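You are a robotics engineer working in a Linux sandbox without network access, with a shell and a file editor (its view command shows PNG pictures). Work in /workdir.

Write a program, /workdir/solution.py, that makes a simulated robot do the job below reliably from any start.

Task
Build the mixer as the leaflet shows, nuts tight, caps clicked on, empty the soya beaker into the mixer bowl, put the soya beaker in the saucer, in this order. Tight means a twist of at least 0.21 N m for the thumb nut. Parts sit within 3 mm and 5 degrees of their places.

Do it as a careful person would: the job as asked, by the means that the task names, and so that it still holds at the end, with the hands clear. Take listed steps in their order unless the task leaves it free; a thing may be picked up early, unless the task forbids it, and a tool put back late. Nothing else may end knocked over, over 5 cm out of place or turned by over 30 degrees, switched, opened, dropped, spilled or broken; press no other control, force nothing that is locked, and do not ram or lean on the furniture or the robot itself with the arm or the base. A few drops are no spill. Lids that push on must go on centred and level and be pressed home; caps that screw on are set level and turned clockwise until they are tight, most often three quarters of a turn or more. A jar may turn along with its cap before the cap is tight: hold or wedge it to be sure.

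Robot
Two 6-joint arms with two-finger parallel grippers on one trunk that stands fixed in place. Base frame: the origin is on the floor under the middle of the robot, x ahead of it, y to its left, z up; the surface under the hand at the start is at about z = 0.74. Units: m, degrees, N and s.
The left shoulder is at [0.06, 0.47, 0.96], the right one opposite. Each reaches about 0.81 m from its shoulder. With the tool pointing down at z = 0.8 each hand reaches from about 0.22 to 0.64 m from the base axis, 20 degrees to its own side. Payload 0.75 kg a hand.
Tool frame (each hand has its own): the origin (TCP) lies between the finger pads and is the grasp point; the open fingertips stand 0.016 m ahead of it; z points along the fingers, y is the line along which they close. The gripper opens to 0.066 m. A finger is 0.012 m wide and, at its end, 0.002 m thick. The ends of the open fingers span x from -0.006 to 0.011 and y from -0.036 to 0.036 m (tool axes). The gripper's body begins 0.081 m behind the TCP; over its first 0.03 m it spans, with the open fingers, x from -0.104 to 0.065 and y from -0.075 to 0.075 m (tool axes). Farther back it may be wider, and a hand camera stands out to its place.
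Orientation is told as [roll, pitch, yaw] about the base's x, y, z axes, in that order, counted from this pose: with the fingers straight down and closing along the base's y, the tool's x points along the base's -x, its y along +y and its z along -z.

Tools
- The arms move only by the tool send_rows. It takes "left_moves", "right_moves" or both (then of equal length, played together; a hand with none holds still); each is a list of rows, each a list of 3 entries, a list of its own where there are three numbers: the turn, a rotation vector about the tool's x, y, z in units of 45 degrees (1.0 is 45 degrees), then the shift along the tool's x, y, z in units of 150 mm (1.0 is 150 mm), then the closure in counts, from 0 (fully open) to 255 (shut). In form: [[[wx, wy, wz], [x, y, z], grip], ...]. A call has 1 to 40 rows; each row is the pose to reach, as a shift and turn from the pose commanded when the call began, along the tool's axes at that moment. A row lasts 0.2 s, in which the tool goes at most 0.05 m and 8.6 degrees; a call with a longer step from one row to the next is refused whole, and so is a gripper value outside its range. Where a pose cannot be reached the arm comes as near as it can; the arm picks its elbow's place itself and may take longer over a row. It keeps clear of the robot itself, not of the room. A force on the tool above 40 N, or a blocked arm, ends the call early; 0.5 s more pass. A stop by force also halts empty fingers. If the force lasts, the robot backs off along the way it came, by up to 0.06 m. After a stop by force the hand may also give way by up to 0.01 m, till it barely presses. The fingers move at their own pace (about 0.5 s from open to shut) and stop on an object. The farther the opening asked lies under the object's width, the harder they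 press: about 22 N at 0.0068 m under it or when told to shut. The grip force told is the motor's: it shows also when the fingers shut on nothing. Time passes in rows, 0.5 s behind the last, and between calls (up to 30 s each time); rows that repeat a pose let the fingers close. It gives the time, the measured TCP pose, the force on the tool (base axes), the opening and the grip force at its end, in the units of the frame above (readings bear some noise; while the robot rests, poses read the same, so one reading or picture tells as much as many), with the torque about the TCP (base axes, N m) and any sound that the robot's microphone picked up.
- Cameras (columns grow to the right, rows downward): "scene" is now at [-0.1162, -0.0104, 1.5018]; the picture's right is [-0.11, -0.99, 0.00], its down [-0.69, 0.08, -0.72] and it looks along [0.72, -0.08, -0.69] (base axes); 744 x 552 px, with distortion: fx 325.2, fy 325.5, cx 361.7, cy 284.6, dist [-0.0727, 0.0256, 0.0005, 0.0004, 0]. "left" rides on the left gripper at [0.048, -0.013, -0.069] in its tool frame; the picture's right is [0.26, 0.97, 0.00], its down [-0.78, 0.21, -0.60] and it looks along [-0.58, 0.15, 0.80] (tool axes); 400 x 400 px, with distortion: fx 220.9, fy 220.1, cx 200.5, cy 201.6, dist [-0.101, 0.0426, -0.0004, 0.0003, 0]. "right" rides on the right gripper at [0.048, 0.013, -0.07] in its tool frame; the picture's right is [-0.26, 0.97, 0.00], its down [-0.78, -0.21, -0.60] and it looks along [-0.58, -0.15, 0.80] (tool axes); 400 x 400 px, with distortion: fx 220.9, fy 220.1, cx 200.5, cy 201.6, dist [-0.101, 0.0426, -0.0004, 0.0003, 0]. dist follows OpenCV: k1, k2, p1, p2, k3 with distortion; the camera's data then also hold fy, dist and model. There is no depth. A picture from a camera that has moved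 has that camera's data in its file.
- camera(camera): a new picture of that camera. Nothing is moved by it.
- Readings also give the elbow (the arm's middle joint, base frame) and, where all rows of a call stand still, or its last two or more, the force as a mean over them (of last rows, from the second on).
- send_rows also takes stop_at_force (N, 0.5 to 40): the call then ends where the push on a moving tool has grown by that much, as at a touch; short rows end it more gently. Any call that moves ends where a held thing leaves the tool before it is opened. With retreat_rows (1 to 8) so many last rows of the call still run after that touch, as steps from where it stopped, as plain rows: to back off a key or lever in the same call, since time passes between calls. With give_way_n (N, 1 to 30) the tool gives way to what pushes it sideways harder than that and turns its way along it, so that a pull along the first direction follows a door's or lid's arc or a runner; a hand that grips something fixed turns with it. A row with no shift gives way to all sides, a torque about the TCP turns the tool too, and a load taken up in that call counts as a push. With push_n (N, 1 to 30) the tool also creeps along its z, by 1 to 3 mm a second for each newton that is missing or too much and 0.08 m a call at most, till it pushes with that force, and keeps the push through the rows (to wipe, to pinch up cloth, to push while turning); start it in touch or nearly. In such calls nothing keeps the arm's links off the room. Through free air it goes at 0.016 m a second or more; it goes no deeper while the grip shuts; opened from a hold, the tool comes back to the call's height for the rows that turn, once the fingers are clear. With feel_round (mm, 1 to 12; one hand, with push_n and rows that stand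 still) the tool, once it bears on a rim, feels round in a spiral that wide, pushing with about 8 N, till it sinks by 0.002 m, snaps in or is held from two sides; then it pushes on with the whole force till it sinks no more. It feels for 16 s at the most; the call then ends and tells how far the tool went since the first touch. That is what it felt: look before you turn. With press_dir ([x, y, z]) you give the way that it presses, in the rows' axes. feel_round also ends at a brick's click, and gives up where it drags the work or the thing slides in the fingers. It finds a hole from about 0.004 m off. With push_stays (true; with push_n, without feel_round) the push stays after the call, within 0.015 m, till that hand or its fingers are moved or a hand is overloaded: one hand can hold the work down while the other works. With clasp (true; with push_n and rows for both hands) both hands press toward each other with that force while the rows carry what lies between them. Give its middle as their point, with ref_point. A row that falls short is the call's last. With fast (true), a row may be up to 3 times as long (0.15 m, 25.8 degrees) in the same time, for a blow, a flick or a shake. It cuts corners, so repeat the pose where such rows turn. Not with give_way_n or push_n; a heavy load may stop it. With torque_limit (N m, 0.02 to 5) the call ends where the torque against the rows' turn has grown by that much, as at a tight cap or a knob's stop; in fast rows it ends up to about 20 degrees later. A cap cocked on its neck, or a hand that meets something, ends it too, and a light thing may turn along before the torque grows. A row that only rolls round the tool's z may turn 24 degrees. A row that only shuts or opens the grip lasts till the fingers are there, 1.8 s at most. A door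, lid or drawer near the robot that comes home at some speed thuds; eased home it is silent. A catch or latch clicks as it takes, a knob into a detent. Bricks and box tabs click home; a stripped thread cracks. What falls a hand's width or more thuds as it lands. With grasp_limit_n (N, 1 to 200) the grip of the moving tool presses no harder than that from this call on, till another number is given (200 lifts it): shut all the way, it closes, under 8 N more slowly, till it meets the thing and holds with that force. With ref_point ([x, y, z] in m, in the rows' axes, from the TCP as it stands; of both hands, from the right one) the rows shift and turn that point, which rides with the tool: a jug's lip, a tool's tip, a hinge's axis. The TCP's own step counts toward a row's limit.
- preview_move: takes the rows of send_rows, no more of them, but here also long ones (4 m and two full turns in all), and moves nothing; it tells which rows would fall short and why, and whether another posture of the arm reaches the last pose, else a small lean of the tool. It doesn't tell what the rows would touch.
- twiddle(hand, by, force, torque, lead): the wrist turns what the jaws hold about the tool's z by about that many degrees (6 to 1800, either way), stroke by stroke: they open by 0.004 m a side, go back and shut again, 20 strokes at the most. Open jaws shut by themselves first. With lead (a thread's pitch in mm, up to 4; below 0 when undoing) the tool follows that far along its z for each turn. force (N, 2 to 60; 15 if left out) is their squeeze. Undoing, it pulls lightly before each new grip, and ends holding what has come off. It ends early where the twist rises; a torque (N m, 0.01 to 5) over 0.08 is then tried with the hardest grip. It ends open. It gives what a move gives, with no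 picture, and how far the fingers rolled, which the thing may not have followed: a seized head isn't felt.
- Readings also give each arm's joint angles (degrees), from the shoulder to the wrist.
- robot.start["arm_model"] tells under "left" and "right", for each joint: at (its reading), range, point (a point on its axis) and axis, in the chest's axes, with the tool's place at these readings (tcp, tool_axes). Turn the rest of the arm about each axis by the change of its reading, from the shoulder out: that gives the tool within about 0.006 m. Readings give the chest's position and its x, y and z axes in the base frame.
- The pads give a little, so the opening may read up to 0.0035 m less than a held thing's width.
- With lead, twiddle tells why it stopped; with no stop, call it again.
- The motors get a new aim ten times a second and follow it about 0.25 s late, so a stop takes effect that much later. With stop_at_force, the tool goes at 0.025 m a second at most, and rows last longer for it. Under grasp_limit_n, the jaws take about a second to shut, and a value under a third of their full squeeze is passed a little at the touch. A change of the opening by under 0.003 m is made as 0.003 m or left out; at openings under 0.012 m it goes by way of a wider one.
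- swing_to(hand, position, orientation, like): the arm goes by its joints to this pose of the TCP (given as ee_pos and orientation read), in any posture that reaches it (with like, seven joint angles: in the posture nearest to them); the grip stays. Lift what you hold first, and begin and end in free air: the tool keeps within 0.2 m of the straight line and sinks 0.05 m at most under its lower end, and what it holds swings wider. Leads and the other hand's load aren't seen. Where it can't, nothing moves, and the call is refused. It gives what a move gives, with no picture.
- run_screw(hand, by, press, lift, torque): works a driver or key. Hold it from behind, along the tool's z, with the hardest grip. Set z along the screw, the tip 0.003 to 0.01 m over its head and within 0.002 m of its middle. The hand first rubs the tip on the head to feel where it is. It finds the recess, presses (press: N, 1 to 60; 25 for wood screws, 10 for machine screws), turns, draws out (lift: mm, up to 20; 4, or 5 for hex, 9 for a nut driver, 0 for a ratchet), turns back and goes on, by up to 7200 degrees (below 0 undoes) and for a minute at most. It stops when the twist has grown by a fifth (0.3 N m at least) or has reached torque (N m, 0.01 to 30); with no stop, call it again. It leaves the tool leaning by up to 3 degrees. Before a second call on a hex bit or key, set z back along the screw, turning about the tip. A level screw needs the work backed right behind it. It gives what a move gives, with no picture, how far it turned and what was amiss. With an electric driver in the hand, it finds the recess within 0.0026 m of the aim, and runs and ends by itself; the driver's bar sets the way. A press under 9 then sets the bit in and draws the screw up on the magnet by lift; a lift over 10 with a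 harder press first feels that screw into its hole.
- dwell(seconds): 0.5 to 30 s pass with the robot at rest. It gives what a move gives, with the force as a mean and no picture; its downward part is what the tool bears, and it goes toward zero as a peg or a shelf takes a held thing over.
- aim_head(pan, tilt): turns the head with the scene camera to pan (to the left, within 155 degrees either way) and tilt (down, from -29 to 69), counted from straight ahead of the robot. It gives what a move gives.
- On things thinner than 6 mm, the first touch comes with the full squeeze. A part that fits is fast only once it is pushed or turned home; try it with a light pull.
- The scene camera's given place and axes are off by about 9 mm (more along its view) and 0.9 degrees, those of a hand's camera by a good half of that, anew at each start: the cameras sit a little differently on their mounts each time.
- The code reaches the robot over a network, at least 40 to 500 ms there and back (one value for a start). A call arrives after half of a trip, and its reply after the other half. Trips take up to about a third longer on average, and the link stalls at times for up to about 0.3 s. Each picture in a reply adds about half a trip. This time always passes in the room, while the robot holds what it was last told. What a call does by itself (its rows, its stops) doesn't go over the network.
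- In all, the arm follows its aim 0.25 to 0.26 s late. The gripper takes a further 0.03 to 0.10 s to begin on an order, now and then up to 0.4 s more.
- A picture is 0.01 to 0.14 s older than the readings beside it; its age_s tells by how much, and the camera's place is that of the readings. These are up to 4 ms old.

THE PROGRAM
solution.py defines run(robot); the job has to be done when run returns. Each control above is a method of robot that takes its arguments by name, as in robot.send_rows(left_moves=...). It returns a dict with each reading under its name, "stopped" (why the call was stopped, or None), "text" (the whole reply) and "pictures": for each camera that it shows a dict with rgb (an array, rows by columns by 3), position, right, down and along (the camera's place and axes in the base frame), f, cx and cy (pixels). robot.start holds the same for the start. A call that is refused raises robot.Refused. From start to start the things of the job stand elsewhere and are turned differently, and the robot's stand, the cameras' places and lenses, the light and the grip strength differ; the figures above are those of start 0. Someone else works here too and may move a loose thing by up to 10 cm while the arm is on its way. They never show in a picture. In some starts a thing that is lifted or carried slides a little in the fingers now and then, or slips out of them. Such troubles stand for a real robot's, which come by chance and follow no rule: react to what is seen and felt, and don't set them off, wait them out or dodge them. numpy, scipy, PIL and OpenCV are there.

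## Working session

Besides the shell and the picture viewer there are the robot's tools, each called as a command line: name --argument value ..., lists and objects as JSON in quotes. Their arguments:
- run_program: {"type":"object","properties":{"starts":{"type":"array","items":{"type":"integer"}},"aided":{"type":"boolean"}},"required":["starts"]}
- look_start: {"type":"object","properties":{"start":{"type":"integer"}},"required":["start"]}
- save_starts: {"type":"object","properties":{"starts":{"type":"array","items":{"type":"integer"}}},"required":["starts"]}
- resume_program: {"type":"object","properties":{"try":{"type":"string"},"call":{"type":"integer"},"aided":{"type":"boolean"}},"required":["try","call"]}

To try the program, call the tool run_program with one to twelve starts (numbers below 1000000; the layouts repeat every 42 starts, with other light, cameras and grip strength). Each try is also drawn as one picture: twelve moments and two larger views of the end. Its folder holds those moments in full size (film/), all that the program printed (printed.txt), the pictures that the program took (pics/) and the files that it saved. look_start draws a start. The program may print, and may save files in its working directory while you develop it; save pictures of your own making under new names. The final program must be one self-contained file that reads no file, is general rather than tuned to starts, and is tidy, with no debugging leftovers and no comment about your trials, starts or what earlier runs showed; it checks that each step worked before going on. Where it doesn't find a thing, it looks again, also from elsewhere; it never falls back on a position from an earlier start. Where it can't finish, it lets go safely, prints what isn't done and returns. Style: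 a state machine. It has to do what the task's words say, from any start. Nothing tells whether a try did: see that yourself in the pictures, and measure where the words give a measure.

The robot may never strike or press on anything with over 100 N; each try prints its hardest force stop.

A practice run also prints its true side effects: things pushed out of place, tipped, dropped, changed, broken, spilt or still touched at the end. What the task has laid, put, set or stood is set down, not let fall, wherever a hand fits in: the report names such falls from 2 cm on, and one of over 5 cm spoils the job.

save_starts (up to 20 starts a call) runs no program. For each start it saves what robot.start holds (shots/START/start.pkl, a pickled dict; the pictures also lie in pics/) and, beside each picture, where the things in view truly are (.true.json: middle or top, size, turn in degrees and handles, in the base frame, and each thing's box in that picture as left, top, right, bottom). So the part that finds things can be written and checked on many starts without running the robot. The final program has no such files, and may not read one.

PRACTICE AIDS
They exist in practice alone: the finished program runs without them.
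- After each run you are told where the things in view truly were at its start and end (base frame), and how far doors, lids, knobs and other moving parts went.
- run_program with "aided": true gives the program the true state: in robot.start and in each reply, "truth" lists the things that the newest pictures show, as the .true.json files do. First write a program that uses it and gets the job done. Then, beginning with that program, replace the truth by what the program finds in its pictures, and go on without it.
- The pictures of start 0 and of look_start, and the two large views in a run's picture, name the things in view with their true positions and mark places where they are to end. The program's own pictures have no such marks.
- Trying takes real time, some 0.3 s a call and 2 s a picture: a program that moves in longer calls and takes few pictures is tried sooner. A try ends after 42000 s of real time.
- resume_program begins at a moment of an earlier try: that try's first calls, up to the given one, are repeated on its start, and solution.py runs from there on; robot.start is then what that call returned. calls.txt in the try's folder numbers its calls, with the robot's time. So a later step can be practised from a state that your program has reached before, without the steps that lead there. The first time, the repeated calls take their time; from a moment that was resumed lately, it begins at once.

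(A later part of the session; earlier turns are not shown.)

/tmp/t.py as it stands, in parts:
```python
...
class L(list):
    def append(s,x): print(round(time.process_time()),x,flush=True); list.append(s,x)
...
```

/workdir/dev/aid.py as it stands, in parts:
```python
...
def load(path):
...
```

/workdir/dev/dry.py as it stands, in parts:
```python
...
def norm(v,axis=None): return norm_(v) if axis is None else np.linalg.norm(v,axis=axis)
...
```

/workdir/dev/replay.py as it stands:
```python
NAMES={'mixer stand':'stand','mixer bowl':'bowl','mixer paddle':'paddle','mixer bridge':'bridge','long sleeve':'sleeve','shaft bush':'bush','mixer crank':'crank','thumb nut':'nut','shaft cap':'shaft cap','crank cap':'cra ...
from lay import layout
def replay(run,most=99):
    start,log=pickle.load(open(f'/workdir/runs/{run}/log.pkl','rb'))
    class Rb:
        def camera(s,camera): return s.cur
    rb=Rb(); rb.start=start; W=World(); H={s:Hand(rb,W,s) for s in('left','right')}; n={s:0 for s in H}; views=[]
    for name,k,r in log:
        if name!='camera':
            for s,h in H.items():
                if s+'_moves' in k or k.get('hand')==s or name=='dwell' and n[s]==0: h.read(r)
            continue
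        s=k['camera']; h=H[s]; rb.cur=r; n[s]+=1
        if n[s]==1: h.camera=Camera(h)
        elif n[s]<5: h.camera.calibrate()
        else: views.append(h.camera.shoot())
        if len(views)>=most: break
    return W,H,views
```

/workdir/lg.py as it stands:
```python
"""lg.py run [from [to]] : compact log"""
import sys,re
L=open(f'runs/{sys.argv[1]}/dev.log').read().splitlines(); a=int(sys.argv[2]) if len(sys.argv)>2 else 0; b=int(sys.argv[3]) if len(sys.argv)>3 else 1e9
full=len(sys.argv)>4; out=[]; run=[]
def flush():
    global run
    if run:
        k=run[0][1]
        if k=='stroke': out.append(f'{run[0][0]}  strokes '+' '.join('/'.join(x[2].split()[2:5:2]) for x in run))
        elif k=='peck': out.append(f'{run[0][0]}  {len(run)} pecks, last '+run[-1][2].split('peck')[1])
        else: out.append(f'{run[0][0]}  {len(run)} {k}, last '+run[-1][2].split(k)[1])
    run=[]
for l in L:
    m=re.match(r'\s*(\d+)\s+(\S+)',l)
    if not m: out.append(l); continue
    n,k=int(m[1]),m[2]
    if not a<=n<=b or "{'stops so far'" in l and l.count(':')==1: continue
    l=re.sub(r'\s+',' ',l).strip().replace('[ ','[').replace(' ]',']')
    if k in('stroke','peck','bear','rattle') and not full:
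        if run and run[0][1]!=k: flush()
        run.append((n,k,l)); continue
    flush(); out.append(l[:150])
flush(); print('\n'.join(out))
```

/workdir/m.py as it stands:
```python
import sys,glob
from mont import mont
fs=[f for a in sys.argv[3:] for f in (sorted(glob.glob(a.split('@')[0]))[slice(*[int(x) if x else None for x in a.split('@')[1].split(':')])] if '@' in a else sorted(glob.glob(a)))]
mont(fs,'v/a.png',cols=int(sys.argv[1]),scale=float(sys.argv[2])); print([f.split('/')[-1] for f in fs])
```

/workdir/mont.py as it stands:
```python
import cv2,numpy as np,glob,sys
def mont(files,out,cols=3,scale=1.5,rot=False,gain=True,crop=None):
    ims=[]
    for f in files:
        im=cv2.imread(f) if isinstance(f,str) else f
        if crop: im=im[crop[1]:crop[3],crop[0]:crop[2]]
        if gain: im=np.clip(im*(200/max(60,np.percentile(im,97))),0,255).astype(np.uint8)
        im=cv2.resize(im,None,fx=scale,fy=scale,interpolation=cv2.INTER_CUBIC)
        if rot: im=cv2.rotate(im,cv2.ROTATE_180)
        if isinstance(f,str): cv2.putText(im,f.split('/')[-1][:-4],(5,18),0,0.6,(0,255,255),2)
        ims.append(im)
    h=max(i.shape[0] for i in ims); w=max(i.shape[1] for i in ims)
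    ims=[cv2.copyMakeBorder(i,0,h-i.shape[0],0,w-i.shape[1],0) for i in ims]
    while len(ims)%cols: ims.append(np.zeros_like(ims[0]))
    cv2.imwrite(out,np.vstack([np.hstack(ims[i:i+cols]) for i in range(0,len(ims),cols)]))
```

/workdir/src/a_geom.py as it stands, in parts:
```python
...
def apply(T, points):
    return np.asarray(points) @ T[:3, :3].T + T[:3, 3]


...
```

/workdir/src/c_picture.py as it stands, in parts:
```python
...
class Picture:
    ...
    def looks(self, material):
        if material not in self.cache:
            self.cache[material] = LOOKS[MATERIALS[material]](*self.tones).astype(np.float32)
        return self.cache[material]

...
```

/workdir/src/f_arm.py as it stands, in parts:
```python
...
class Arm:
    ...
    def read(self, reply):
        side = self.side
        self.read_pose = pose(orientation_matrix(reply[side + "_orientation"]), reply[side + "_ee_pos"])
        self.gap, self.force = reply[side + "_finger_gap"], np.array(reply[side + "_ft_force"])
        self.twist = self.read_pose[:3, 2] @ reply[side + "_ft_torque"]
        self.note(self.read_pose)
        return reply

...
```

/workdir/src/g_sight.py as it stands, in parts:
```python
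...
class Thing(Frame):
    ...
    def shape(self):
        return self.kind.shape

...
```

```bash
cd /workdir && python m.py 3 0.6 runs/079_start43/look/{0739,0743,0750,0789,0917,0921}.jpg; python - <<'EOF'
exec(open('/workdir/dev/lib.py').read())
L=pickle.load(open('runs/079_start43/looks.pkl','rb'))
for l in L:
    if 737<=l['n']<=872 or 915<=l['n']<=935:
        e=[e for e in l['est'] if e[0]=='nut'][1]; st=[e for e in l['est'] if e[0]=='stand'][0][1]
        post=apply(st,[POST_X*MM,0,.137]); t=[t for t in l['truth'] if t['name']=='thumb nut' and t['centre'][0]>.45]
        s=[t['centre'] for t in l['truth'] if t['name']=='long sleeve' and t['centre'][0]>.45]
        if t: print(l['n'],np.round((apply(e[1],KINDS['nut'].shape.centre)-post)*1e3,1),np.round((np.array(t[0]['centre'])-[.507,-.180,.877])*1e3),s)
EOF
```

```text
['0739.jpg', '0743.jpg', '0750.jpg', '0789.jpg', '0917.jpg', '0921.jpg']
737 [ 220.7 -528.6  -98.6] [   5. -391.  -98.] [[0.507, -0.18, 0.801]]
739 [ 196.6 -113.8   36.8] [-12.  23.  37.] [[0.507, -0.18, 0.801]]
741 [ 208.7 -133.4   28.2] [-1.  4. 28.] [[0.507, -0.18, 0.801]]
743 [ 205.6 -136.3    9.1] [-4.  1.  9.] [[0.507, -0.18, 0.801]]
750 [ 208.8 -134.8    7.6] [-1.  2.  7.] [[0.507, -0.18, 0.801]]
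763 [ 210.8 -132.9   12.5] [ 1.  4. 12.] [[0.507, -0.18, 0.801]]
773 [ 209.6 -132.8   13. ] [ 0.  5. 13.] [[0.507, -0.18, 0.801]]
781 [ 207.1 -133.6   11.4] [-2.  4. 11.] [[0.507, -0.18, 0.801]]
789 [ 207.6 -136.7    8.4] [-2.  1.  8.] [[0.507, -0.18, 0.801]]
797 [ 206.  -133.4   10.6] [-4.  4. 11.] [[0.507, -0.18, 0.801]]
807 [ 209.  -131.7    9. ] [0. 6. 9.] [[0.507, -0.18, 0.801]]
819 [ 211.5 -135.7   13.1] [ 2.  2. 13.] [[0.507, -0.18, 0.801]]
828 [ 206.  -136.3   11.2] [-4.  1. 11.] [[0.507, -0.18, 0.801]]
835 [ 207.6 -130.4    9.1] [-2.  7.  9.] [[0.507, -0.18, 0.801]]
844 [ 212.8 -135.8    9.2] [3. 2. 9.] [[0.507, -0.18, 0.801]]
853 [ 203.6 -135.2   10.5] [-6.  2. 10.] [[0.507, -0.18, 0.801]]
862 [ 212.2 -131.7   13.3] [ 3.  5. 13.] [[0.507, -0.18, 0.801]]
872 [ 207.2 -136.3   12. ] [-2.  1. 12.] [[0.507, -0.18, 0.801]]
915 [ 179.4 -491.3  -96.3] [ -36. -353.  -97.] [[0.507, -0.18, 0.801]]
917 [ 229.  -118.5   32.5] [20. 18. 32.] [[0.507, -0.18, 0.801]]
919 [ 211.4 -134.1   30.8] [ 2.  3. 31.] [[0.507, -0.18, 0.801]]
921 [ 209.8 -133.    14.7] [ 0.  3. 15.] [[0.507, -0.18, 0.801]]
932 [ 210.7 -135.9   -4.4] [ 0.  0. -4.] [[0.507, -0.18, 0.801]]
935 [ 210.6 -135.8   -4.2] [ 0.  0. -4.] [[0.507, -0.18, 0.801]]
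```

View /workdir/v/a.png

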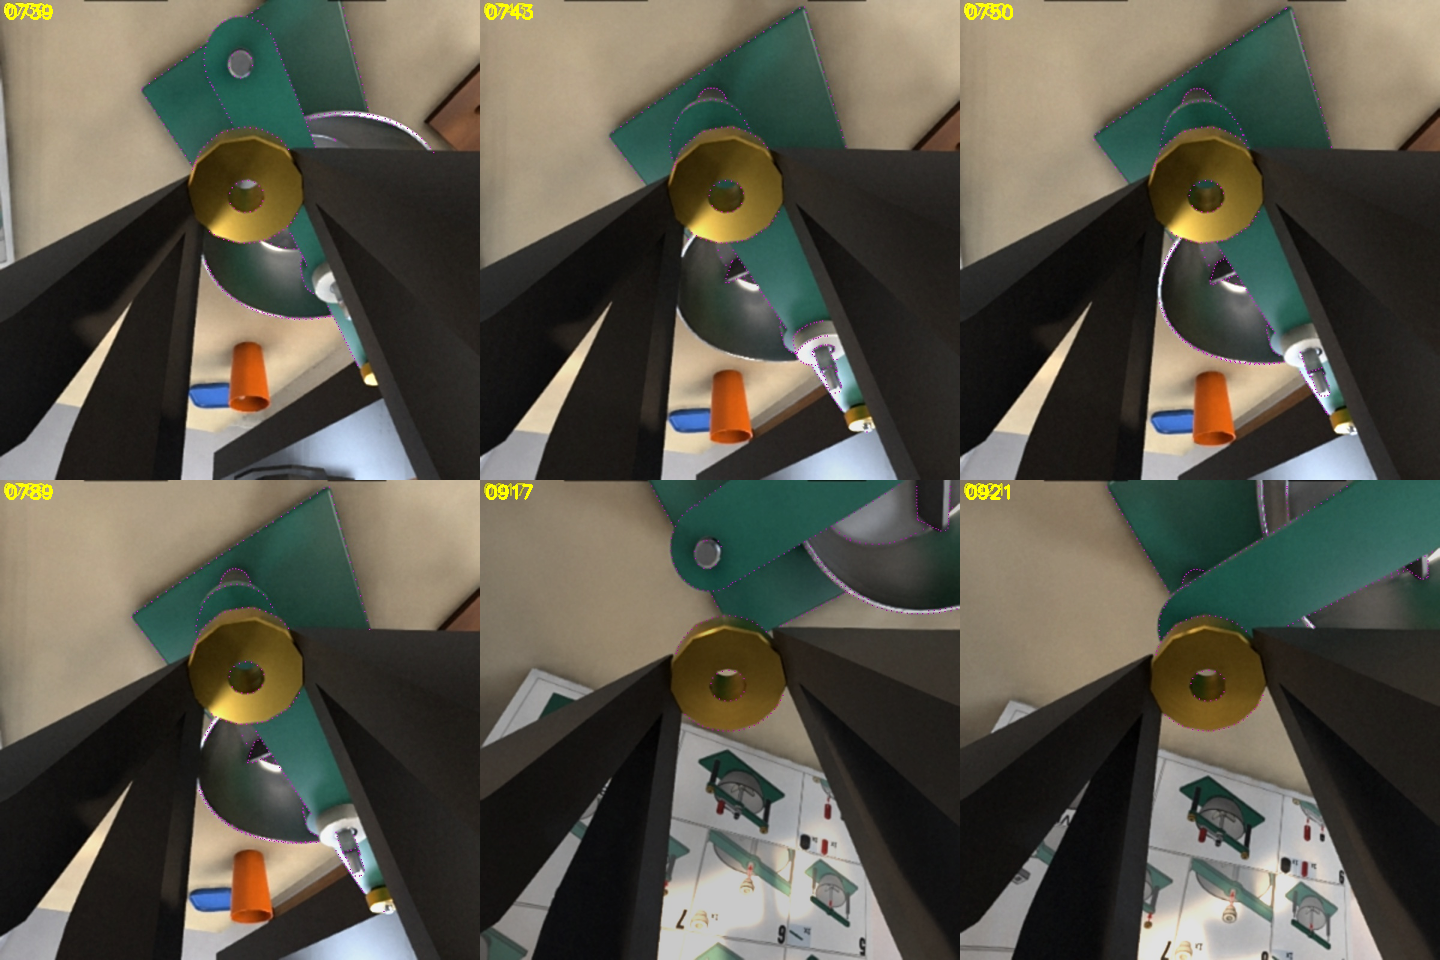

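```bash
cd /workdir && python lg.py 079_start42 255 300; python lg.py 079_start44 205 240; grep -h "hardest" runs/07[029]_*/dev.log | sed 's/.*hardest/hardest/' | sort | uniq -c | sort -k1nr | head; cat src/l_walk.py
```

```text
257 pull left 1.0 17 [571.7 -9.2 99.4] want [536.5 -20.5 116.4] guess [533.4 -14.9 116.9]
261 == walk_stand (fit the bowl) t 620 [532.6 -5.4 116.3]
269  7 bear, last  [-15.2 -10.2 0.] at [462.5 101.2 823.2] read [18.2 19.9 1.7] gap 7.7
276 !! row 4 (left hand): the arm was blocked; the commanded pose is now the measured
276  10 bear, last  [-1.7 -3.7 0.] at [362.5 -18.5 833.9] read [-2.6 17.3 -10.5] gap 7.7
288 pull left 1.0 41 [532.6 -5.4 116.3] want [472.6 -69.2 157.3] guess [474.1 -68.5 155.9]
292 == walk_stand (fit the bowl) t 682 [476.9 -74.3 153.4]
207 find stand True 0.67 [587.3 -78.7 809.7]
207 == walk_stand (fit the bowl) t 516 [587.4 -78.6 102.1]
216  8 bear, last  [-15.6 -7.6 0.] at [516.5 40.8 818.6] read [35.8 3.1 4.1] gap 8.2
224 !! row 3 (left hand): the arm was blocked; the commanded pose is now the measured
224  8 bear, last  [-15.4 -8.5 0.] at [496.7 30.4 814.7] read [16.5 15.1 0.8] gap 8.0
234 pull left 1.0 17 [587.4 -78.6 102.1] want [552.8 -91.7 119.1] guess [551.7 -76.7 117.3]
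238 == walk_stand (fit the bowl) t 581 [551.9 -77.9 117.3]
      5 hardest press of base, trunk or arm so far': '46 N'}
      1 hardest press of base, trunk or arm so far': '37 N'}
# ---------------------------------------------------------------------------
# Walking the stand, by its posts, to where the right hand can work on it from straight above
# ---------------------------------------------------------------------------

# The stand is heavy, but a pull across one post swings it easily about the other, and a slanting pull also
# makes that other one creep after. A swing is told by the pulled post's end (1 or -1), the turn, the creep
# as a share of the arc, and the stand's places (x, y, heading) on the way.
Swing = namedtuple("Swing", "end turn creep places")
POST = POST_X * MM
PLATE = np.array([0.145, 0.075])
SWINGS = np.array([(end, sense * turn * DEG, creep) for end in (1, -1) for sense in (1, -1)
                   for turn, creep in ((6, 0), (11, 0), (17, 0), (24, 0), (32, 0), (41, 0), (17, 0.35), (32, 0.35))])


def along(angles):
    return np.stack([np.cos(angles), np.sin(angles)], -1)


def place_of(T):
    return np.r_[T[:2, 3], heading(T[:, 0])]


def pose_at(place):
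    return pose(rot_z(place[2]), np.r_[place[:2], TABLE_Z])


def post_at(places, end):
    return places[..., :2] + POST * along(places[..., 2]) * np.asarray(end)[..., None]


def swung(place, end, turn, creep):
    end, turn = np.asarray(end)[..., None], np.asarray(turn)[..., None]
    crept = 2 * POST * np.abs(turn) * np.asarray(creep)[..., None] * along(place[2] + turn[..., 0] / 2)
    middle = place[:2] + end * (crept + POST * (along(place[2] + turn[..., 0]) - along(place[2])))
    return np.concatenate([middle, place[2] + turn], -1)


def pull_heading(place, swing):
    """The way in which the post has to be pulled at a place."""
    return place[2] + np.pi * (swing.end < 0) + np.sign(swing.turn) * (np.pi / 2 - np.arctan(2 * swing.creep))


def swing_made(place, end, shift):
    """The turn and the creep that go with a shift of the pulled post."""
    spoke = 2 * POST * end * along(place[2])
    gained = norm(spoke + shift) / norm(spoke)
    turn = wrap(heading(spoke + shift) - heading(spoke)) * (1 + gained) / 2
    return turn, (gained - 1) / max(abs(turn), 2 * DEG)


def plate_distances(places, points):
    """How far the points lie outside the stand's plate, for each of its places."""
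    off, axis = points - places[..., None, :2], along(places[..., None, 2])
    beyond = np.abs(np.stack([(off * axis).sum(-1), (off * axis[..., ::-1] * [-1, 1]).sum(-1)], -1)) - PLATE
    return np.linalg.norm(np.maximum(beyond, 0), axis=-1)


def unhandiness(places, left, right):
    """How badly places suit the work: both posts are for the right hand, the middle for the left as well.
    But first of all the posts have to leave the way of the wrist to a far part that they block."""
    posts = post_at(places[..., None, :], [1, -1])
    reach = np.linalg.norm(posts - right.shoulder[:2], axis=-1)
    across = np.linalg.norm(places[..., :2] - left.shoulder[:2], axis=-1)
    excess = [(reach - 0.515) / 0.03, (reach - 0.54) / 0.008, (0.31 - posts[..., 0]) / 0.02, (across[..., None] - 0.68) / 0.04]
    for thing in right.world.blocked[:1]:
        inward = unit(min((hand.shoulder[:2] - thing.middle[:2] for hand in (left, right)), key=norm))
        excess = [0.1 * term for term in excess] + [
            (0.13 - np.linalg.norm(posts - thing.middle[:2] - back * inward, axis=-1)) / 0.01 for back in (0.08, 0.18)]
    return sum((np.maximum(term, 0) ** 2).sum(-1) for term in excess)


def pull_costs(hand, places, end):
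    """How awkward it is to pull a post at these places; an arm reaches less far for a pull along itself."""
    posts = post_at(places, end)
    off = posts - hand.shoulder[:2]
    radial = np.abs((unit(off) * along(places[..., 2] + np.pi / 2)).sum(-1))
    beyond = np.linalg.norm(off, axis=-1) - (0.72 - 0.07 * soft(radial, 0.5, 1))
    return np.where((beyond < 0) & (posts[..., 0] > 0.27), soft(beyond, -0.06, 0), np.inf)


def plan_walks(hands, stand):
    """Walks, best first, as their cost, their swings and the things that have to make way."""
    world, start = stand.world, place_of(stand.pose)
    things, outlines = [thing for thing in world.standing(stand) if thing.loose], []
    for thing in things:
        points = apply(thing.pose, thing.shape.cloud)
        points = points[points[:, 2] < TABLE_Z + 0.14, :2]
        outlines.append(points[np.unique(np.round(points / 0.02), axis=0, return_index=True)[1]].astype(np.float32))
    bother = np.array([{"bridge": 3, "bowl": 4}.get(thing.name, 1.5) if thing.kind.pinches else 1e3 for thing in things])
    stubborn = np.array([thing.stubborn for thing in things])
    berths = np.where((bother < 1e3) & (stubborn == 0), 0.026, 0.014)
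    bother += stubborn ** 2
    beam, taken = [(0.0, start, [], np.zeros(len(things), bool))], set()
    walks, (end, turn, creep) = [(unhandiness(start, *hands), [], beam[0][3])], SWINGS.T
    gaps = np.array([plate_distances(start, outline).min() for outline in outlines])
    for depth in range(8):
        steps, margins = [], np.clip(gaps - 2 * MM, MM, berths + 0.003 * min(depth, 3))
        for spent, place, swings, hit in beam:
            places = np.stack([swung(place, end, turn * share, creep) for share in (0, 0.25, 0.5, 0.75, 1)], 1)
            cost = spent + 1 + 0.5 * np.abs(turn) + (6 + 3 * stand.stubborn) * creep
            cost += np.min([pull_costs(hand, places, end[:, None]).max(1) for hand in hands], 0)
            corners = places[:, -1, 0] - np.abs(along(places[:, -1, 2])) @ PLATE
            ranks = cost + 2 * np.log1p(unhandiness(places[:, -1], *hands))
            steps += [[ranks[k], cost[k], hit, swings + [Swing(*SWINGS[k], places[k])]]
                      for k in np.flatnonzero(np.isfinite(cost) & (corners > world.table[0, 0] + 0.01))]
        swept = np.array([step[3][-1].places[1:] for step in steps], np.float32).reshape(-1, 4, 3)
        room = np.hstack([[plate_distances(batch, outline).min((1, 2)) for outline in outlines]
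                          for batch in np.array_split(swept, 1 + len(swept) // 200)]).T
        for step, hit in zip(steps, room < margins):
            step[2] = step[2] | hit
            step[0] += step[2] @ bother
        beam = []
        for rank, spent, hit, swings in sorted(steps, key=first):
            place = swings[-1].places[-1]
            walks.append((spent + hit @ bother + unhandiness(place, *hands), swings, hit))
            cell = tuple(np.round(place / [0.015, 0.015, 0.1]))
            if rank < 1e3 and cell not in taken and len(beam) < 200:
                taken.add(cell)
                beam.append((spent, place, swings, hit))
        if not beam or min(beam, key=first)[0] > min(walks, key=first)[0]:
            break
    return [(cost, swings, list(itertools.compress(things, hit)))
            for cost, swings, hit in sorted(walks, key=first)[:400] if cost < 1e3]


def plan_pull(hands, stand, swing, *gone):
    """The hand and the tool's first pose for a swing, with the post crossing a finger that pushes it; or None."""
    obstacles, options = stand.world.obstacles(stand, *gone), []
    obstacles.add(BARE_POST, pose(p=np.r_[post_at(swing.places[0], -swing.end), TABLE_Z]))
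    posts, ahead = post_at(swing.places, swing.end), pull_heading(swing.places[2], swing)
    leans = 30, 45, 58, -30, -45, -58
    for skew_angle, side, lean, height in itertools.product(range(-45, 46, 15), (90, -90), leans, (0.06, 0.085)):
        R = rot_z(ahead + (side + skew_angle) * DEG) @ rot_y(lean * DEG) @ TOOL_DOWN
        poses = [pose(R, np.r_[post, TABLE_Z + height] - R @ [PAD_X, 0, -2 * MM]) for post in posts]
        poses = np.array([backed(poses[0], 0.05)] + poses)
        for hand in hands:
            cost = hand.strain(poses).max() + 0.3 * hand.view_cost(poses[1]) + (skew_angle / 40) ** 2 + 10 * height
            options.append((cost + 1.5 * stand.failures(R), hand, poses))
    for cost, hand, poses in sorted(options, key=first):
        if cost < 12 and all(hand.clearance(obstacles, T, 0.034) > 0.012 for T in poses):
            return hand, poses[1]
    return None


def pull(hand, stand, swing, grasp):
    """Takes the post and draws it round the other one, pushing harder only as long as it lags."""
    local = inv(stand.pose) @ grasp
    hand.set_grip(0.034)
    stand.failed.append(grasp[:3, :3])
    hand.travel(backed(stand.pose @ local, 0.05))
    shown = hand.look(stand) or hand.look(stand)
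    hand.move(backed(stand.pose @ local, 0.025))
    hand.check()
    if not hand.look(stand) and not shown:
        stand.known = False
        raise Setback("the stand is not where it was seen")
    hand.move(stand.pose @ local, 0.01)
    hand.settle(stand.pose @ local, across=2 * MM, along=3 * MM, lean=2 * DEG, tries=2)
    hand.check()
    hand.set_grip(0, 2)
    try:
        if not 3 * MM < hand.gap < 12 * MM:
            raise Setback("the fingers did not close on the post")
        start, place, sense = hand.pose, place_of(stand.pose), np.sign(swing.turn)
        force, turned, stops = 0.0, 0.0, 0
        stand.failed, stand.missed, stand.stubborn = [], 0, stand.stubborn + bool(swing.creep)
        for _ in range(8 + int(abs(swing.turn) / (2 * DEG))):
            aim = sense * min(abs(swing.turn), sense * turned + 4.5 * DEG)
            goal = swung(place, swing.end, aim, swing.creep)
            shift, ahead = post_at(goal, swing.end) - post_at(place, swing.end), along(pull_heading(goal, swing))
            hand.bear(hand.readings_for(nudged(start, np.r_[shift, 0, 0, 0, 0])), force * np.r_[ahead, 0], np.zeros(3))
            turned = swing_made(place, swing.end, (hand.pose - start)[:2, 3])[0]
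            force = 0.0 if hand.stopped else np.clip(force + 45 * sense * (aim - turned), 0, 26)
            stops += bool(hand.stopped)
            if sense * (swing.turn - turned) < DEG or stops > 1 or hand.gap < 3 * MM:
                break
        hand.relax(3)
        place = swung(place, swing.end, *swing_made(place, swing.end, (hand.pose - start)[:2, 3]))
        A = np.eye(6)
        A[:3, 3:] = skew(np.r_[along(place[2]) * POST * swing.end, 0])
        stand.reset(stand.estimator, pose_at(place), A @ variances([5, 5, 0.2], [0.05, 0.05, 1.5 + 5 * abs(turned)]) @ A.T)
    finally:
        hand.set_grip(0.04, 2)
        hand.withdraw(0.05)
```

```bash
cd /workdir && cat > t59.py <<'EOF'
exec(open('/workdir/dev/lib.py').read())
import glob,re
for r in sorted(sum([glob.glob(f'runs/{a}_*') for a in sys.argv[1:]],[])):
    if not os.path.exists(r+'/looks.pkl'): continue
    L=pickle.load(open(r+'/looks.pkl','rb')); out=[]
    for m in re.finditer(r'(\d+) +final twist (\S+)',open(r+'/dev.log').read()):
        l=next(l for l in L if l['n']>int(m[1])); st=[e for e in l['est'] if e[0]=='stand'][0][1]
        e=min([e for e in l['est'] if e[0]=='nut'],key=lambda e:norm(e[1][:3,3]-l['cam'][:3,3]))
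        out.append('%.1f'%((inv(st)@e[1])[2,3]*1e3))
    print(r[5:],*out)
EOF
python t59.py 070 072 079; cat src/z_job.py
```

```text
070_start47 118.2 119.0
070_start58 119.6 119.4
070_start68 118.8 119.0
070_start73 118.8 119.4
072_start130 119.1 119.5
072_start61 118.9 119.0
072_start63 119.2 119.9
072_start64
072_start69
079_start136 119.3 118.8
079_start42 118.8 120.8
079_start43 119.1 118.9
079_start44 118.8 119.3
079_start49 118.2 118.7
079_start69 119.3 119.2
# ---------------------------------------------------------------------------
# The job, as a state machine
# ---------------------------------------------------------------------------

# The leaflet's steps: the part, its parent, and in mm its x and z on that and its Seat's three heights.
LEAFLET = [
    ("bowl", "stand", 0, 14, 6, 6, 1.5),
    ("paddle", "bowl", 0, 4, 16, 16, 1.5),
    ("sleeve", "stand", POST_X, 14, 123, 123, 1.5),
    ("sleeve", "stand", -POST_X, 14, 123, 123, 1.5),
    ("bridge", "stand", 0, 109, 28, 44, 1.5),
    ("bush", "bridge", 0, 0, 42, 42, 1.5),
    ("nut", "stand", POST_X, 119, 18, 18, 9),
    ("nut", "stand", -POST_X, 119, 18, 18, 9),
    ("crank", "paddle", 0, 111, 22, 22, 3.5),
    ("crank cap", "crank", CRANK_PIN_X, 12, 22, 22, 9),
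    ("shaft cap", "paddle", 0, 122, 11, 11, 7),
]
SURVEY = {"left": [(0.34, 0.28), (0.58, 0.28), (0.52, 0.04), (0.34, 0.06)],
          "right": [(0.34, -0.52), (0.6, -0.5), (0.62, -0.27), (0.58, -0.05), (0.34, -0.04), (0.36, -0.27)]}
MOST_SETBACKS = 14
MOST_SEARCHES = 4
CHECKS = 3


class Step:
    """One part to fit, and how far that has got."""

    def __init__(self, world, name, parent, x, z, *heights):
        self.name, self.presses = name, 0
        self.seat = Seat(world[parent], pose(p=(x * MM, 0, z * MM)), *np.array(heights) * MM)
        self.undo()

    @property
    def miss(self):
        return (self.thing.local - self.seat.local)[:3, 3]

    def undo(self):
        self.thing, self.checks, self.seated, self.done = None, 0, False, False

    def confirm(self, shift, tilt):
        """The part sits in its seat, with so many millimetres and degrees of play."""
        self.thing.home = self.seat.local[:3, 3]
        self.seated, self.done = True, self.seat.proud < 5 * MM
        lift = self.seat.proud if self.done else np.inf
        self.thing.play = np.array([shift * MM, shift * MM, lift, tilt * DEG, tilt * DEG, np.inf])

    def guide_by(self, other, drop):
        """From now on the part is kept in line by that of another step, so far above it."""
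        self.thing.attach(other.thing)
        self.seat = self.seat._replace(parent=other.thing, local=pose(p=-UP * drop))
        self.confirm(0.4, 0.2)


class Job:
    """Each state is a method that returns the next one."""

    def __init__(self, robot):
        self.robot, self.world = robot, World()
        self.hands = self.left, self.right = [Hand(robot, self.world, side) for side in ("left", "right")]
        self.left.other, self.right.other = self.right, self.left
        self.stand, self.beaker, self.saucer = (self.world[name] for name in ("stand", "beaker", "saucer"))
        self.steps = [Step(self.world, *entry) for entry in LEAFLET]
        self.building_place, self.plan, self.doubts = None, None, []
        self.gathered = self.stand_placed = self.room_made = self.emptied = self.beaker_placed = self.inspected = False
        self.setbacks, self.surveys, self.searches, self.stagings = Counter(), 0, Counter(), Counter()

    def run(self):
        state = self.wake
        while state:
            try:
                state = state()
            except (Setback, ValueError, self.robot.Refused) as setback:
                print("Setback:", setback)
                self.setbacks[self.left_to_do()[:1]] += 1
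                state = self.recover if self.setbacks[self.left_to_do()[:1]] < MOST_SETBACKS else self.give_up

    # What is known

    @property
    def step(self):
        return next((step for step in self.steps if not step.done), None)

    @property
    def lost(self):
        return [thing for thing in self.world.things if thing.loose and (not thing.known or thing.missed > 1)
                and self.searches[thing] < MOST_SEARCHES]

    def left_to_do(self):
        return tuple(["fit the " + step.name for step in self.steps if not step.done] +
                     ["empty the beaker"] * (not self.emptied) + ["put the beaker in the saucer"] * (not self.beaker_placed))

    def nearest_hand(self, point):
        return self.left if point[1] > 0.04 else self.right

    def over_mixer(self, thing):
        return plate_distances(place_of(self.stand.pose), thing.middle[None, :2])[0] == 0

    def destination(self, thing):
        """Where a thing is to go once the stand is at the building place."""
        step = next((step for step in self.steps if step.name == thing.name and not step.thing), None)
        if thing is self.stand:
            return self.building_place
        if thing is self.beaker:
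            return raised(self.saucer.pose, SAUCER_FLOOR)
        return self.destination(step.seat.parent) @ step.seat.local if step else thing.pose

    def targets(self, step):
        """The poses that will do for a step's part. The crank is to lie along the bridge."""
        seated = step.seat.parent.pose @ step.seat.local
        if step.name != "crank":
            return KINDS[step.name].alike(seated)
        return [T for T in KINDS["paddle"].alike(seated) if abs(T[:3, 0] @ self.stand.pose[:3, 0]) > 0.7]

    # States

    def wake(self):
        for hand in self.hands:
            hand.wake()
        return self.survey

    def choose(self):
        step = self.step
        if self.lost:
            return self.seek
        if not all(thing.known for thing in self.world.things if thing.name not in ("board", "leaflet")
                   if thing.name in (step and step.name, "stand") or not step):
            return self.give_up
        if not self.gathered:
            return self.gather
        if not self.stand_placed:
            return self.walk_stand
        if not self.room_made:
            return self.make_room
        if step and step.checks:
            return self.check_seat
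        if step:
            return self.fetch if not step.seated else self.tighten_nut if step.name == "nut" else self.press_cap
        if not self.emptied:
            return self.empty_beaker
        return self.place_beaker if not self.beaker_placed else self.inspect if not self.inspected else self.finish

    def survey(self):
        """Looks over the whole table, from other places each time, and finds what isn't known."""
        views, shift = [], rot_z(2.4 * self.surveys)[:, 0] * 0.05 * bool(self.surveys)
        self.surveys += 1
        for hand in sorted(self.hands, key=lambda hand: hand.parked):
            for xy in SURVEY[hand.side]:
                with contextlib.suppress(NoViewpoint):
                    views.append(hand.peer(np.r_[xy, TABLE_Z] + shift, 0.36, unit(6 * shift - UP), high=True))
        for thing in self.lost:
            if thing.name == "bowl" and self.surveys == 1:
                measure_table(self.world, views)
            self.searches[thing] = 0 if find(thing, views, most=4 + 4 * self.surveys) else self.searches[thing] + 1
        return self.choose

    def seek(self):
        """Looks for a lost thing round about where it was; after that, everywhere."""
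        thing = self.lost[0]
        if self.searches[thing] == (0 if self.over_mixer(thing) else 2) and self.found_on_mixer(thing):
            return self.choose
        if self.searches[thing]:
            return self.survey
        self.searches[thing], thing.known, views = 1, False, []
        point = np.r_[thing.middle[:2], TABLE_Z]
        for offset in ((0, 0, 0), (-0.05, 0.06, 0), (-0.05, -0.06, 0)):
            with contextlib.suppress(NoViewpoint):
                views.append(self.nearest_hand(point).peer(point + offset, 0.32, high=True))
        if views and find(thing, views, 0.65):
            self.searches[thing] = 0
        return self.choose

    def gather(self):
        """Drags in the parts that lie where neither hand can take them."""
        self.world.blocked = []
        for thing in self.world.standing():
            if thing.kind.pinches and remoteness(self.hands, thing.middle) > 0.02:
                self.examine(thing)
                if not plan_carry(self.hands, thing, thing.pose, [thing.pose], LIFT, rough=True):
                    if self.drag_in(thing):
                        return self.choose
                    if thing.middle[0] > 0.5 and self.stagings[self.stand] < 8:
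                        self.world.blocked.append(thing)
        self.gathered = True
        return self.choose

    def walk_stand(self):
        """Clears the stand's way and swings it on by one pull, till it stands well for the work."""
        self.building_place = self.stand.pose
        self.world.reserved = [(MIXER, self.building_place)]
        self.stagings[self.stand] += 1
        tried = set()
        for _, swings, in_the_way in plan_walks(self.hands, self.stand):
            if not swings or self.stagings[self.stand] > 30:
                self.stand_placed, self.world.blocked = not self.world.blocked, []
                self.gathered = not self.stand_placed
                return self.choose
            attempt = *swings[0][:3], *in_the_way
            pulling = attempt not in tried and plan_pull(self.hands, self.stand, swings[0], *in_the_way)
            tried.add(attempt)
            if pulling:
                break
        else:
            raise Setback("the stand can't be drawn nearer")
        self.building_place = pose_at(swings[-1].places[-1])
        self.world.reserved = [(MIXER, self.building_place)]
        cramped = [] if in_the_way or self.world.blocked else [thing for thing in self.cramped() if self.stagings[thing] < 3]
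        self.world.reserved += [(self.stand.shape, pose_at(place)) for swing in swings for place in swing.places[::2]]
        if in_the_way:
            self.stage_any(in_the_way)
        elif not self.stage_some(cramped):
            hand, grasp = pulling
            self.gathered = not self.world.blocked
            pull(hand, self.stand, swings[0], grasp)
            hand.look(self.stand)
            hand.peer(self.stand.middle, 0.3, wanted=[self.stand])
        return self.choose

    def make_room(self):
        """Moves away the parts that the finished mixer would put out of reach."""
        self.room_made = not self.stage_some([thing for thing in self.cramped() if self.stagings[thing] < 5])
        return self.choose

    def fetch(self):
        """Picks up the next part, or first moves it to where that is easier."""
        step, plans = self.step, []
        things = [step.thing] if step.thing else [thing for thing in self.world.all(step.name) if thing.loose]
        thing = min(things, key=lambda thing: (self.stagings[thing], norm(thing.middle - self.right.shoulder)))
        self.examine(thing)
        targets, rise = self.targets(step), step.seat.rise + 0.02
        plan = plan_carry(self.hands, thing, thing.pose, targets, rise)
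        if thing.loose and (not plan or plan.cost > 6 and self.stagings[thing] < 2):
            staging = plan_staging(self.hands, thing, self.right, targets, rise)
            if staging and (not plan or staging.cost + 2.5 < plan.cost):
                self.stage(thing, staging)
                return self.choose
        if not plan:
            if not thing.loose:
                raise NoWay("the %s can't be taken off the mixer" % thing.name)
            if not self.drag_in(thing):
                self.clear_round(thing)
            return self.choose
        self.plan, step.checks = plan, CHECKS * (not thing.loose)
        (pick_up if thing.loose else take_hold)(thing, plan)
        step.undo()
        return self.fit

    def fit(self):
        """Brings the held part down to its seat and lets it go there."""
        step, hand = self.step, self.plan.hand
        fitting = Fitting(hand, step.seat, self.plan)
        self.left.clicked = self.right.clicked = False
        if not fitting.engaged:
            fitting.approach()
            if not fitting.find_way_in():
                raise Setback("the %s does not find its way in" % step.name)
        fitting.work_down()
        if step.name == "crank":
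            fitting.turn_along(self.stand)
        step.thing, step.checks = hand.held, CHECKS
        fitting.let_go()
        return self.check_seat

    def check_seat(self):
        """Makes sure by eye that the part sits where it belongs."""
        step = self.step
        step.checks -= 1
        if not self.shows(step.thing, 25 * (CHECKS - 1 - step.checks)):
            if not step.checks:
                step.thing.lose()
                step.undo()
            raise Setback("the %s does not show in its place" % step.name)
        step.checks = 0
        if not -8 * MM < step.miss[2] < step.seat.proud + 1.5 * MM or norm(step.miss[:2]) > 4 * MM:
            raise Setback("the %s is not home" % step.name)
        step.confirm(2 if step.name == "bowl" else 1.2, 10 if step.name == "crank" else 1.2)
        if step.name == "bush":
            next(other for other in self.steps if other.name == "paddle").guide_by(step, 91 * MM)
        return self.choose

    def tighten_nut(self):
        step = self.step
        step.seated = step.done = tighten(self.right, step.thing, step.seat)
        if not step.done:
            raise Setback("the nut did not get tight")
        return self.choose

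    def press_cap(self):
        step = self.step
        step.checks = CHECKS
        shows = press(self.right, step.thing)
        step.checks = 0
        step.presses += 1
        self.world["crank"].loosen(variances([0, 0, 1], [4, 4, 0]))
        step.done = any(hand.clicked for hand in self.hands) or step.presses > 2 and bool(shows) and step.miss[2] < MM
        if not step.done:
            step.seated = step.presses % 3 > 0
            raise Setback("the %s did not click" % step.name)
        return self.choose

    def empty_beaker(self):
        """Pours with whichever hand can; hands the beaker over to the right one by way of the table if need be."""
        beaker, self.beaker_placed = self.beaker, False
        starts = {hand: pouring_starts(hand, beaker, self.stand) for hand in self.hands}
        plans = [plan_carry([hand], beaker, beaker.pose, start[0], 0.0, start[1]) for hand, start in starts.items() if start]
        plan = min(filter(None, plans), key=first, default=None)
        if not plan:
            start = starts[self.right]
            self.stage(beaker, start and plan_staging(self.hands, beaker, self.right, start[0], 0.0, start[1]))
            return self.choose
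        origin = beaker.pose
        pick_up(beaker, plan)
        pour(plan.hand, self.stand)
        self.emptied = True
        if plan.hand is self.right:
            set_down(plan.hand, origin, (origin @ plan.grasp.held)[:3, :3])
        return self.place_beaker

    def place_beaker(self):
        """Stands the beaker in the saucer, and looks into it."""
        beaker, hand = self.beaker, self.left
        targets = beaker.kind.alike(raised(self.saucer.pose, SAUCER_FLOOR))
        if not beaker.held:
            plan = plan_carry([hand], beaker, beaker.pose, targets, LIFT)
            if not plan:
                self.stage(beaker, plan_staging(self.hands, beaker, hand, targets, LIFT))
                return self.choose
            pick_up(beaker, plan)
        set_down(hand, *easiest_target(hand, targets, self.saucer), self.saucer)
        view = hand.peer(apply(beaker.pose, UP * 0.085), 0.17, wanted=[beaker, self.saucer])
        if beaker.missed or norm((beaker.pose - self.saucer.pose)[:2, 3]) > 0.015:
            raise Setback("the beaker does not stand in the saucer")
        self.beaker_placed, self.emptied = True, not shows_beans(view, beaker)
        if not self.emptied:
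            raise Setback("there are still beans in the beaker")
        return self.choose

    def inspect(self):
        """A last look at the whole mixer."""
        self.inspected = True
        for step in self.steps:
            if step.name != "bush" and not self.shows(step.thing) or norm(step.miss) > 3 * MM:
                self.doubts.append("the %s may not sit as it should" % step.name)
        return self.choose

    def recover(self):
        """Gets the hands free and empty again."""
        for hand in self.hands:
            if not hand.parked:
                hand.relax()
                if hand.held:
                    self.unload(hand)
                else:
                    hand.set_grip(max(hand.gap, 0.02), 2)
                    hand.withdraw()
        return self.choose

    def give_up(self):
        for hand in self.hands:
            with contextlib.suppress(Setback, self.robot.Refused):
                if hand.held:
                    self.unload(hand)
        return self.finish()

    def finish(self):
        for hand in self.hands:
            with contextlib.suppress(Setback, self.robot.Refused):
                hand.park()
        if self.left_to_do():
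            print("Not done:", ", ".join(self.left_to_do()))
        print("In doubt: " + "; ".join(self.doubts) if self.doubts else "Stopped." if self.left_to_do() else "The job is done.")

    # Actions that several states share

    def examine(self, thing):
        """Looks from close by at a thing that may have toppled, from above and toward one of its ends."""
        if thing.kind.topples and thing.loose and not thing.examined and (thing.name != "sleeve" or thing.pose[2, 2] < 0.9):
            hand = self.nearest_hand(thing.middle)
            outward = unit((thing.middle - hand.shoulder) * [1, 1, 0])
            axis = thing.pose[:3, 2] * np.sign(thing.pose[:3, 2] @ outward) if abs(thing.pose[2, 2]) < 0.5 else outward
            thing.known = False
            views = [hand.peer(thing.middle, 0.135 + thing.shape.radius, sight) for sight in (-UP, unit(axis - UP))]
            if not make_out(thing, views):
                raise Setback("the %s is not where it was seen" % thing.name)

    def shows(self, thing, side=0):
        """Looks at a part on the mixer from up to three sides. True as soon as it shows."""
        hand = self.nearest_hand(thing.middle)
        outward = unit((thing.middle - hand.shoulder) * [1, 1, 0])
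        for turn in (side, side + 50, side - 50):
            with contextlib.suppress(NoViewpoint):
                hand.peer(thing.middle, 0.14 + thing.shape.radius, unit(rot_z(turn * DEG) @ outward - 0.8 * UP))
                if hand.look(thing.parent, thing) or hand.seen[thing]:
                    return True
        return False

    def found_on_mixer(self, thing):
        """Looks whether a lost part that was being fitted has stayed on the mixer."""
        step, thing.known = self.step, False
        if step and step.name == thing.name and not step.thing and self.stand_placed:
            point = apply(step.seat.parent.pose @ step.seat.local, thing.shape.centre)
            outward = unit((point - self.right.shoulder) * [1, 1, 0])
            with contextlib.suppress(NoViewpoint):
                views = [self.right.peer(point, 0.15 + thing.shape.radius, unit(rot_z(turn) @ outward - 1.2 * UP))
                         for turn in (-40 * DEG, 40 * DEG)]
                if find_caught(thing, step.seat, views):
                    self.searches[thing], step.thing, step.checks = 0, thing, CHECKS
        return thing.known

    def cramped(self):
        """The parts that could not be taken once the mixer stands at the building place."""
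        for thing in self.world.standing():
            near = plate_distances(place_of(self.building_place), thing.middle[None, :2])[0] < 0.16 + thing.shape.radius
            if near and thing.kind.pinches and thing.name not in ("bowl", "paddle"):
                self.examine(thing)
                plan = plan_carry(self.hands, thing, thing.pose, [thing.pose], LIFT, rough=True, foresee=True)
                if not plan or plan.opening - plan.grasp.pinch.width < 7 * MM:
                    yield thing

    def stage_some(self, things):
        """Like stage_any, but tells whether it worked."""
        with contextlib.suppress(NoWay):
            return bool(things) and not self.stage_any(things)

    def stage(self, thing, plan):
        self.stagings[thing] += 1
        if not plan or self.stagings[thing] > 8:
            raise NoWay("there is no handier place for the %s" % thing.name)
        pick_up(thing, plan)
        set_down(plan.hand, plan.target, (plan.target @ plan.grasp.held)[:3, :3])

    def stage_any(self, things):
        """Moves the first of the things that can be taken to a handier place."""
        for thing in things:
            self.examine(thing)
            finisher = self.left if thing.name in ("bowl", "beaker") else self.right
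            targets = thing.kind.alike(self.destination(thing))
            plan = plan_staging(self.hands, thing, finisher, targets, LIFT)
            if plan and plan.hand is not finisher and plan.cost > HOPELESS - 5 and not self.stand_placed:
                self.world.reserved = []  # the other hand will take it on before the stand comes
                plan = plan_staging(self.hands, thing, finisher, targets, LIFT)
            thing.stubborn += 1 if plan else 3
            if plan:
                self.stage(thing, plan)
            if plan or self.drag_in(thing):
                return
        raise NoWay("the %s can't be moved" % things[0].name)

    def drag_in(self, thing):
        """Drags a remote thing to where it is easier to take, if that can be done."""
        plan = thing.loose and not thing.kind.vessel and self.stagings[thing] < 8 and plan_drag(self.hands, thing)
        if plan:
            self.stagings[thing] += 1
            drag(thing, plan)
        return bool(plan)

    def clear_round(self, thing):
        """Moves a neighbour away from a thing that the fingers can't get at."""
        back = inv(thing.pose)
        gaps = {other: thing.shape.distance(apply(back @ other.pose, other.shape.cloud), 0.15)
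                for other in self.world.standing(thing) if other.loose and other.kind.pinches}
        near = sorted((other for other in gaps if gaps[other] < 0.15), key=lambda other: gaps[other] + 0.03 * self.stagings[other])
        if not near:
            raise NoWay("the %s can't be taken" % thing.name)
        self.world.reserved.append((ELBOW_ROOM, pose_at(np.r_[thing.middle[:2], 0])))
        self.stage_any(near)

    def unload(self, hand):
        """Lifts what a hand holds clear of the mixer and sets it on the table."""
        thing = hand.held
        hand.lift(max(TABLE_Z + 0.16 - thing.pose[2, 3], 0.01) if self.over_mixer(thing) else 0.02)
        hand.check()
        hand.look(thing)
        put_aside(hand)


def run(robot):
    Job(robot).run()
```

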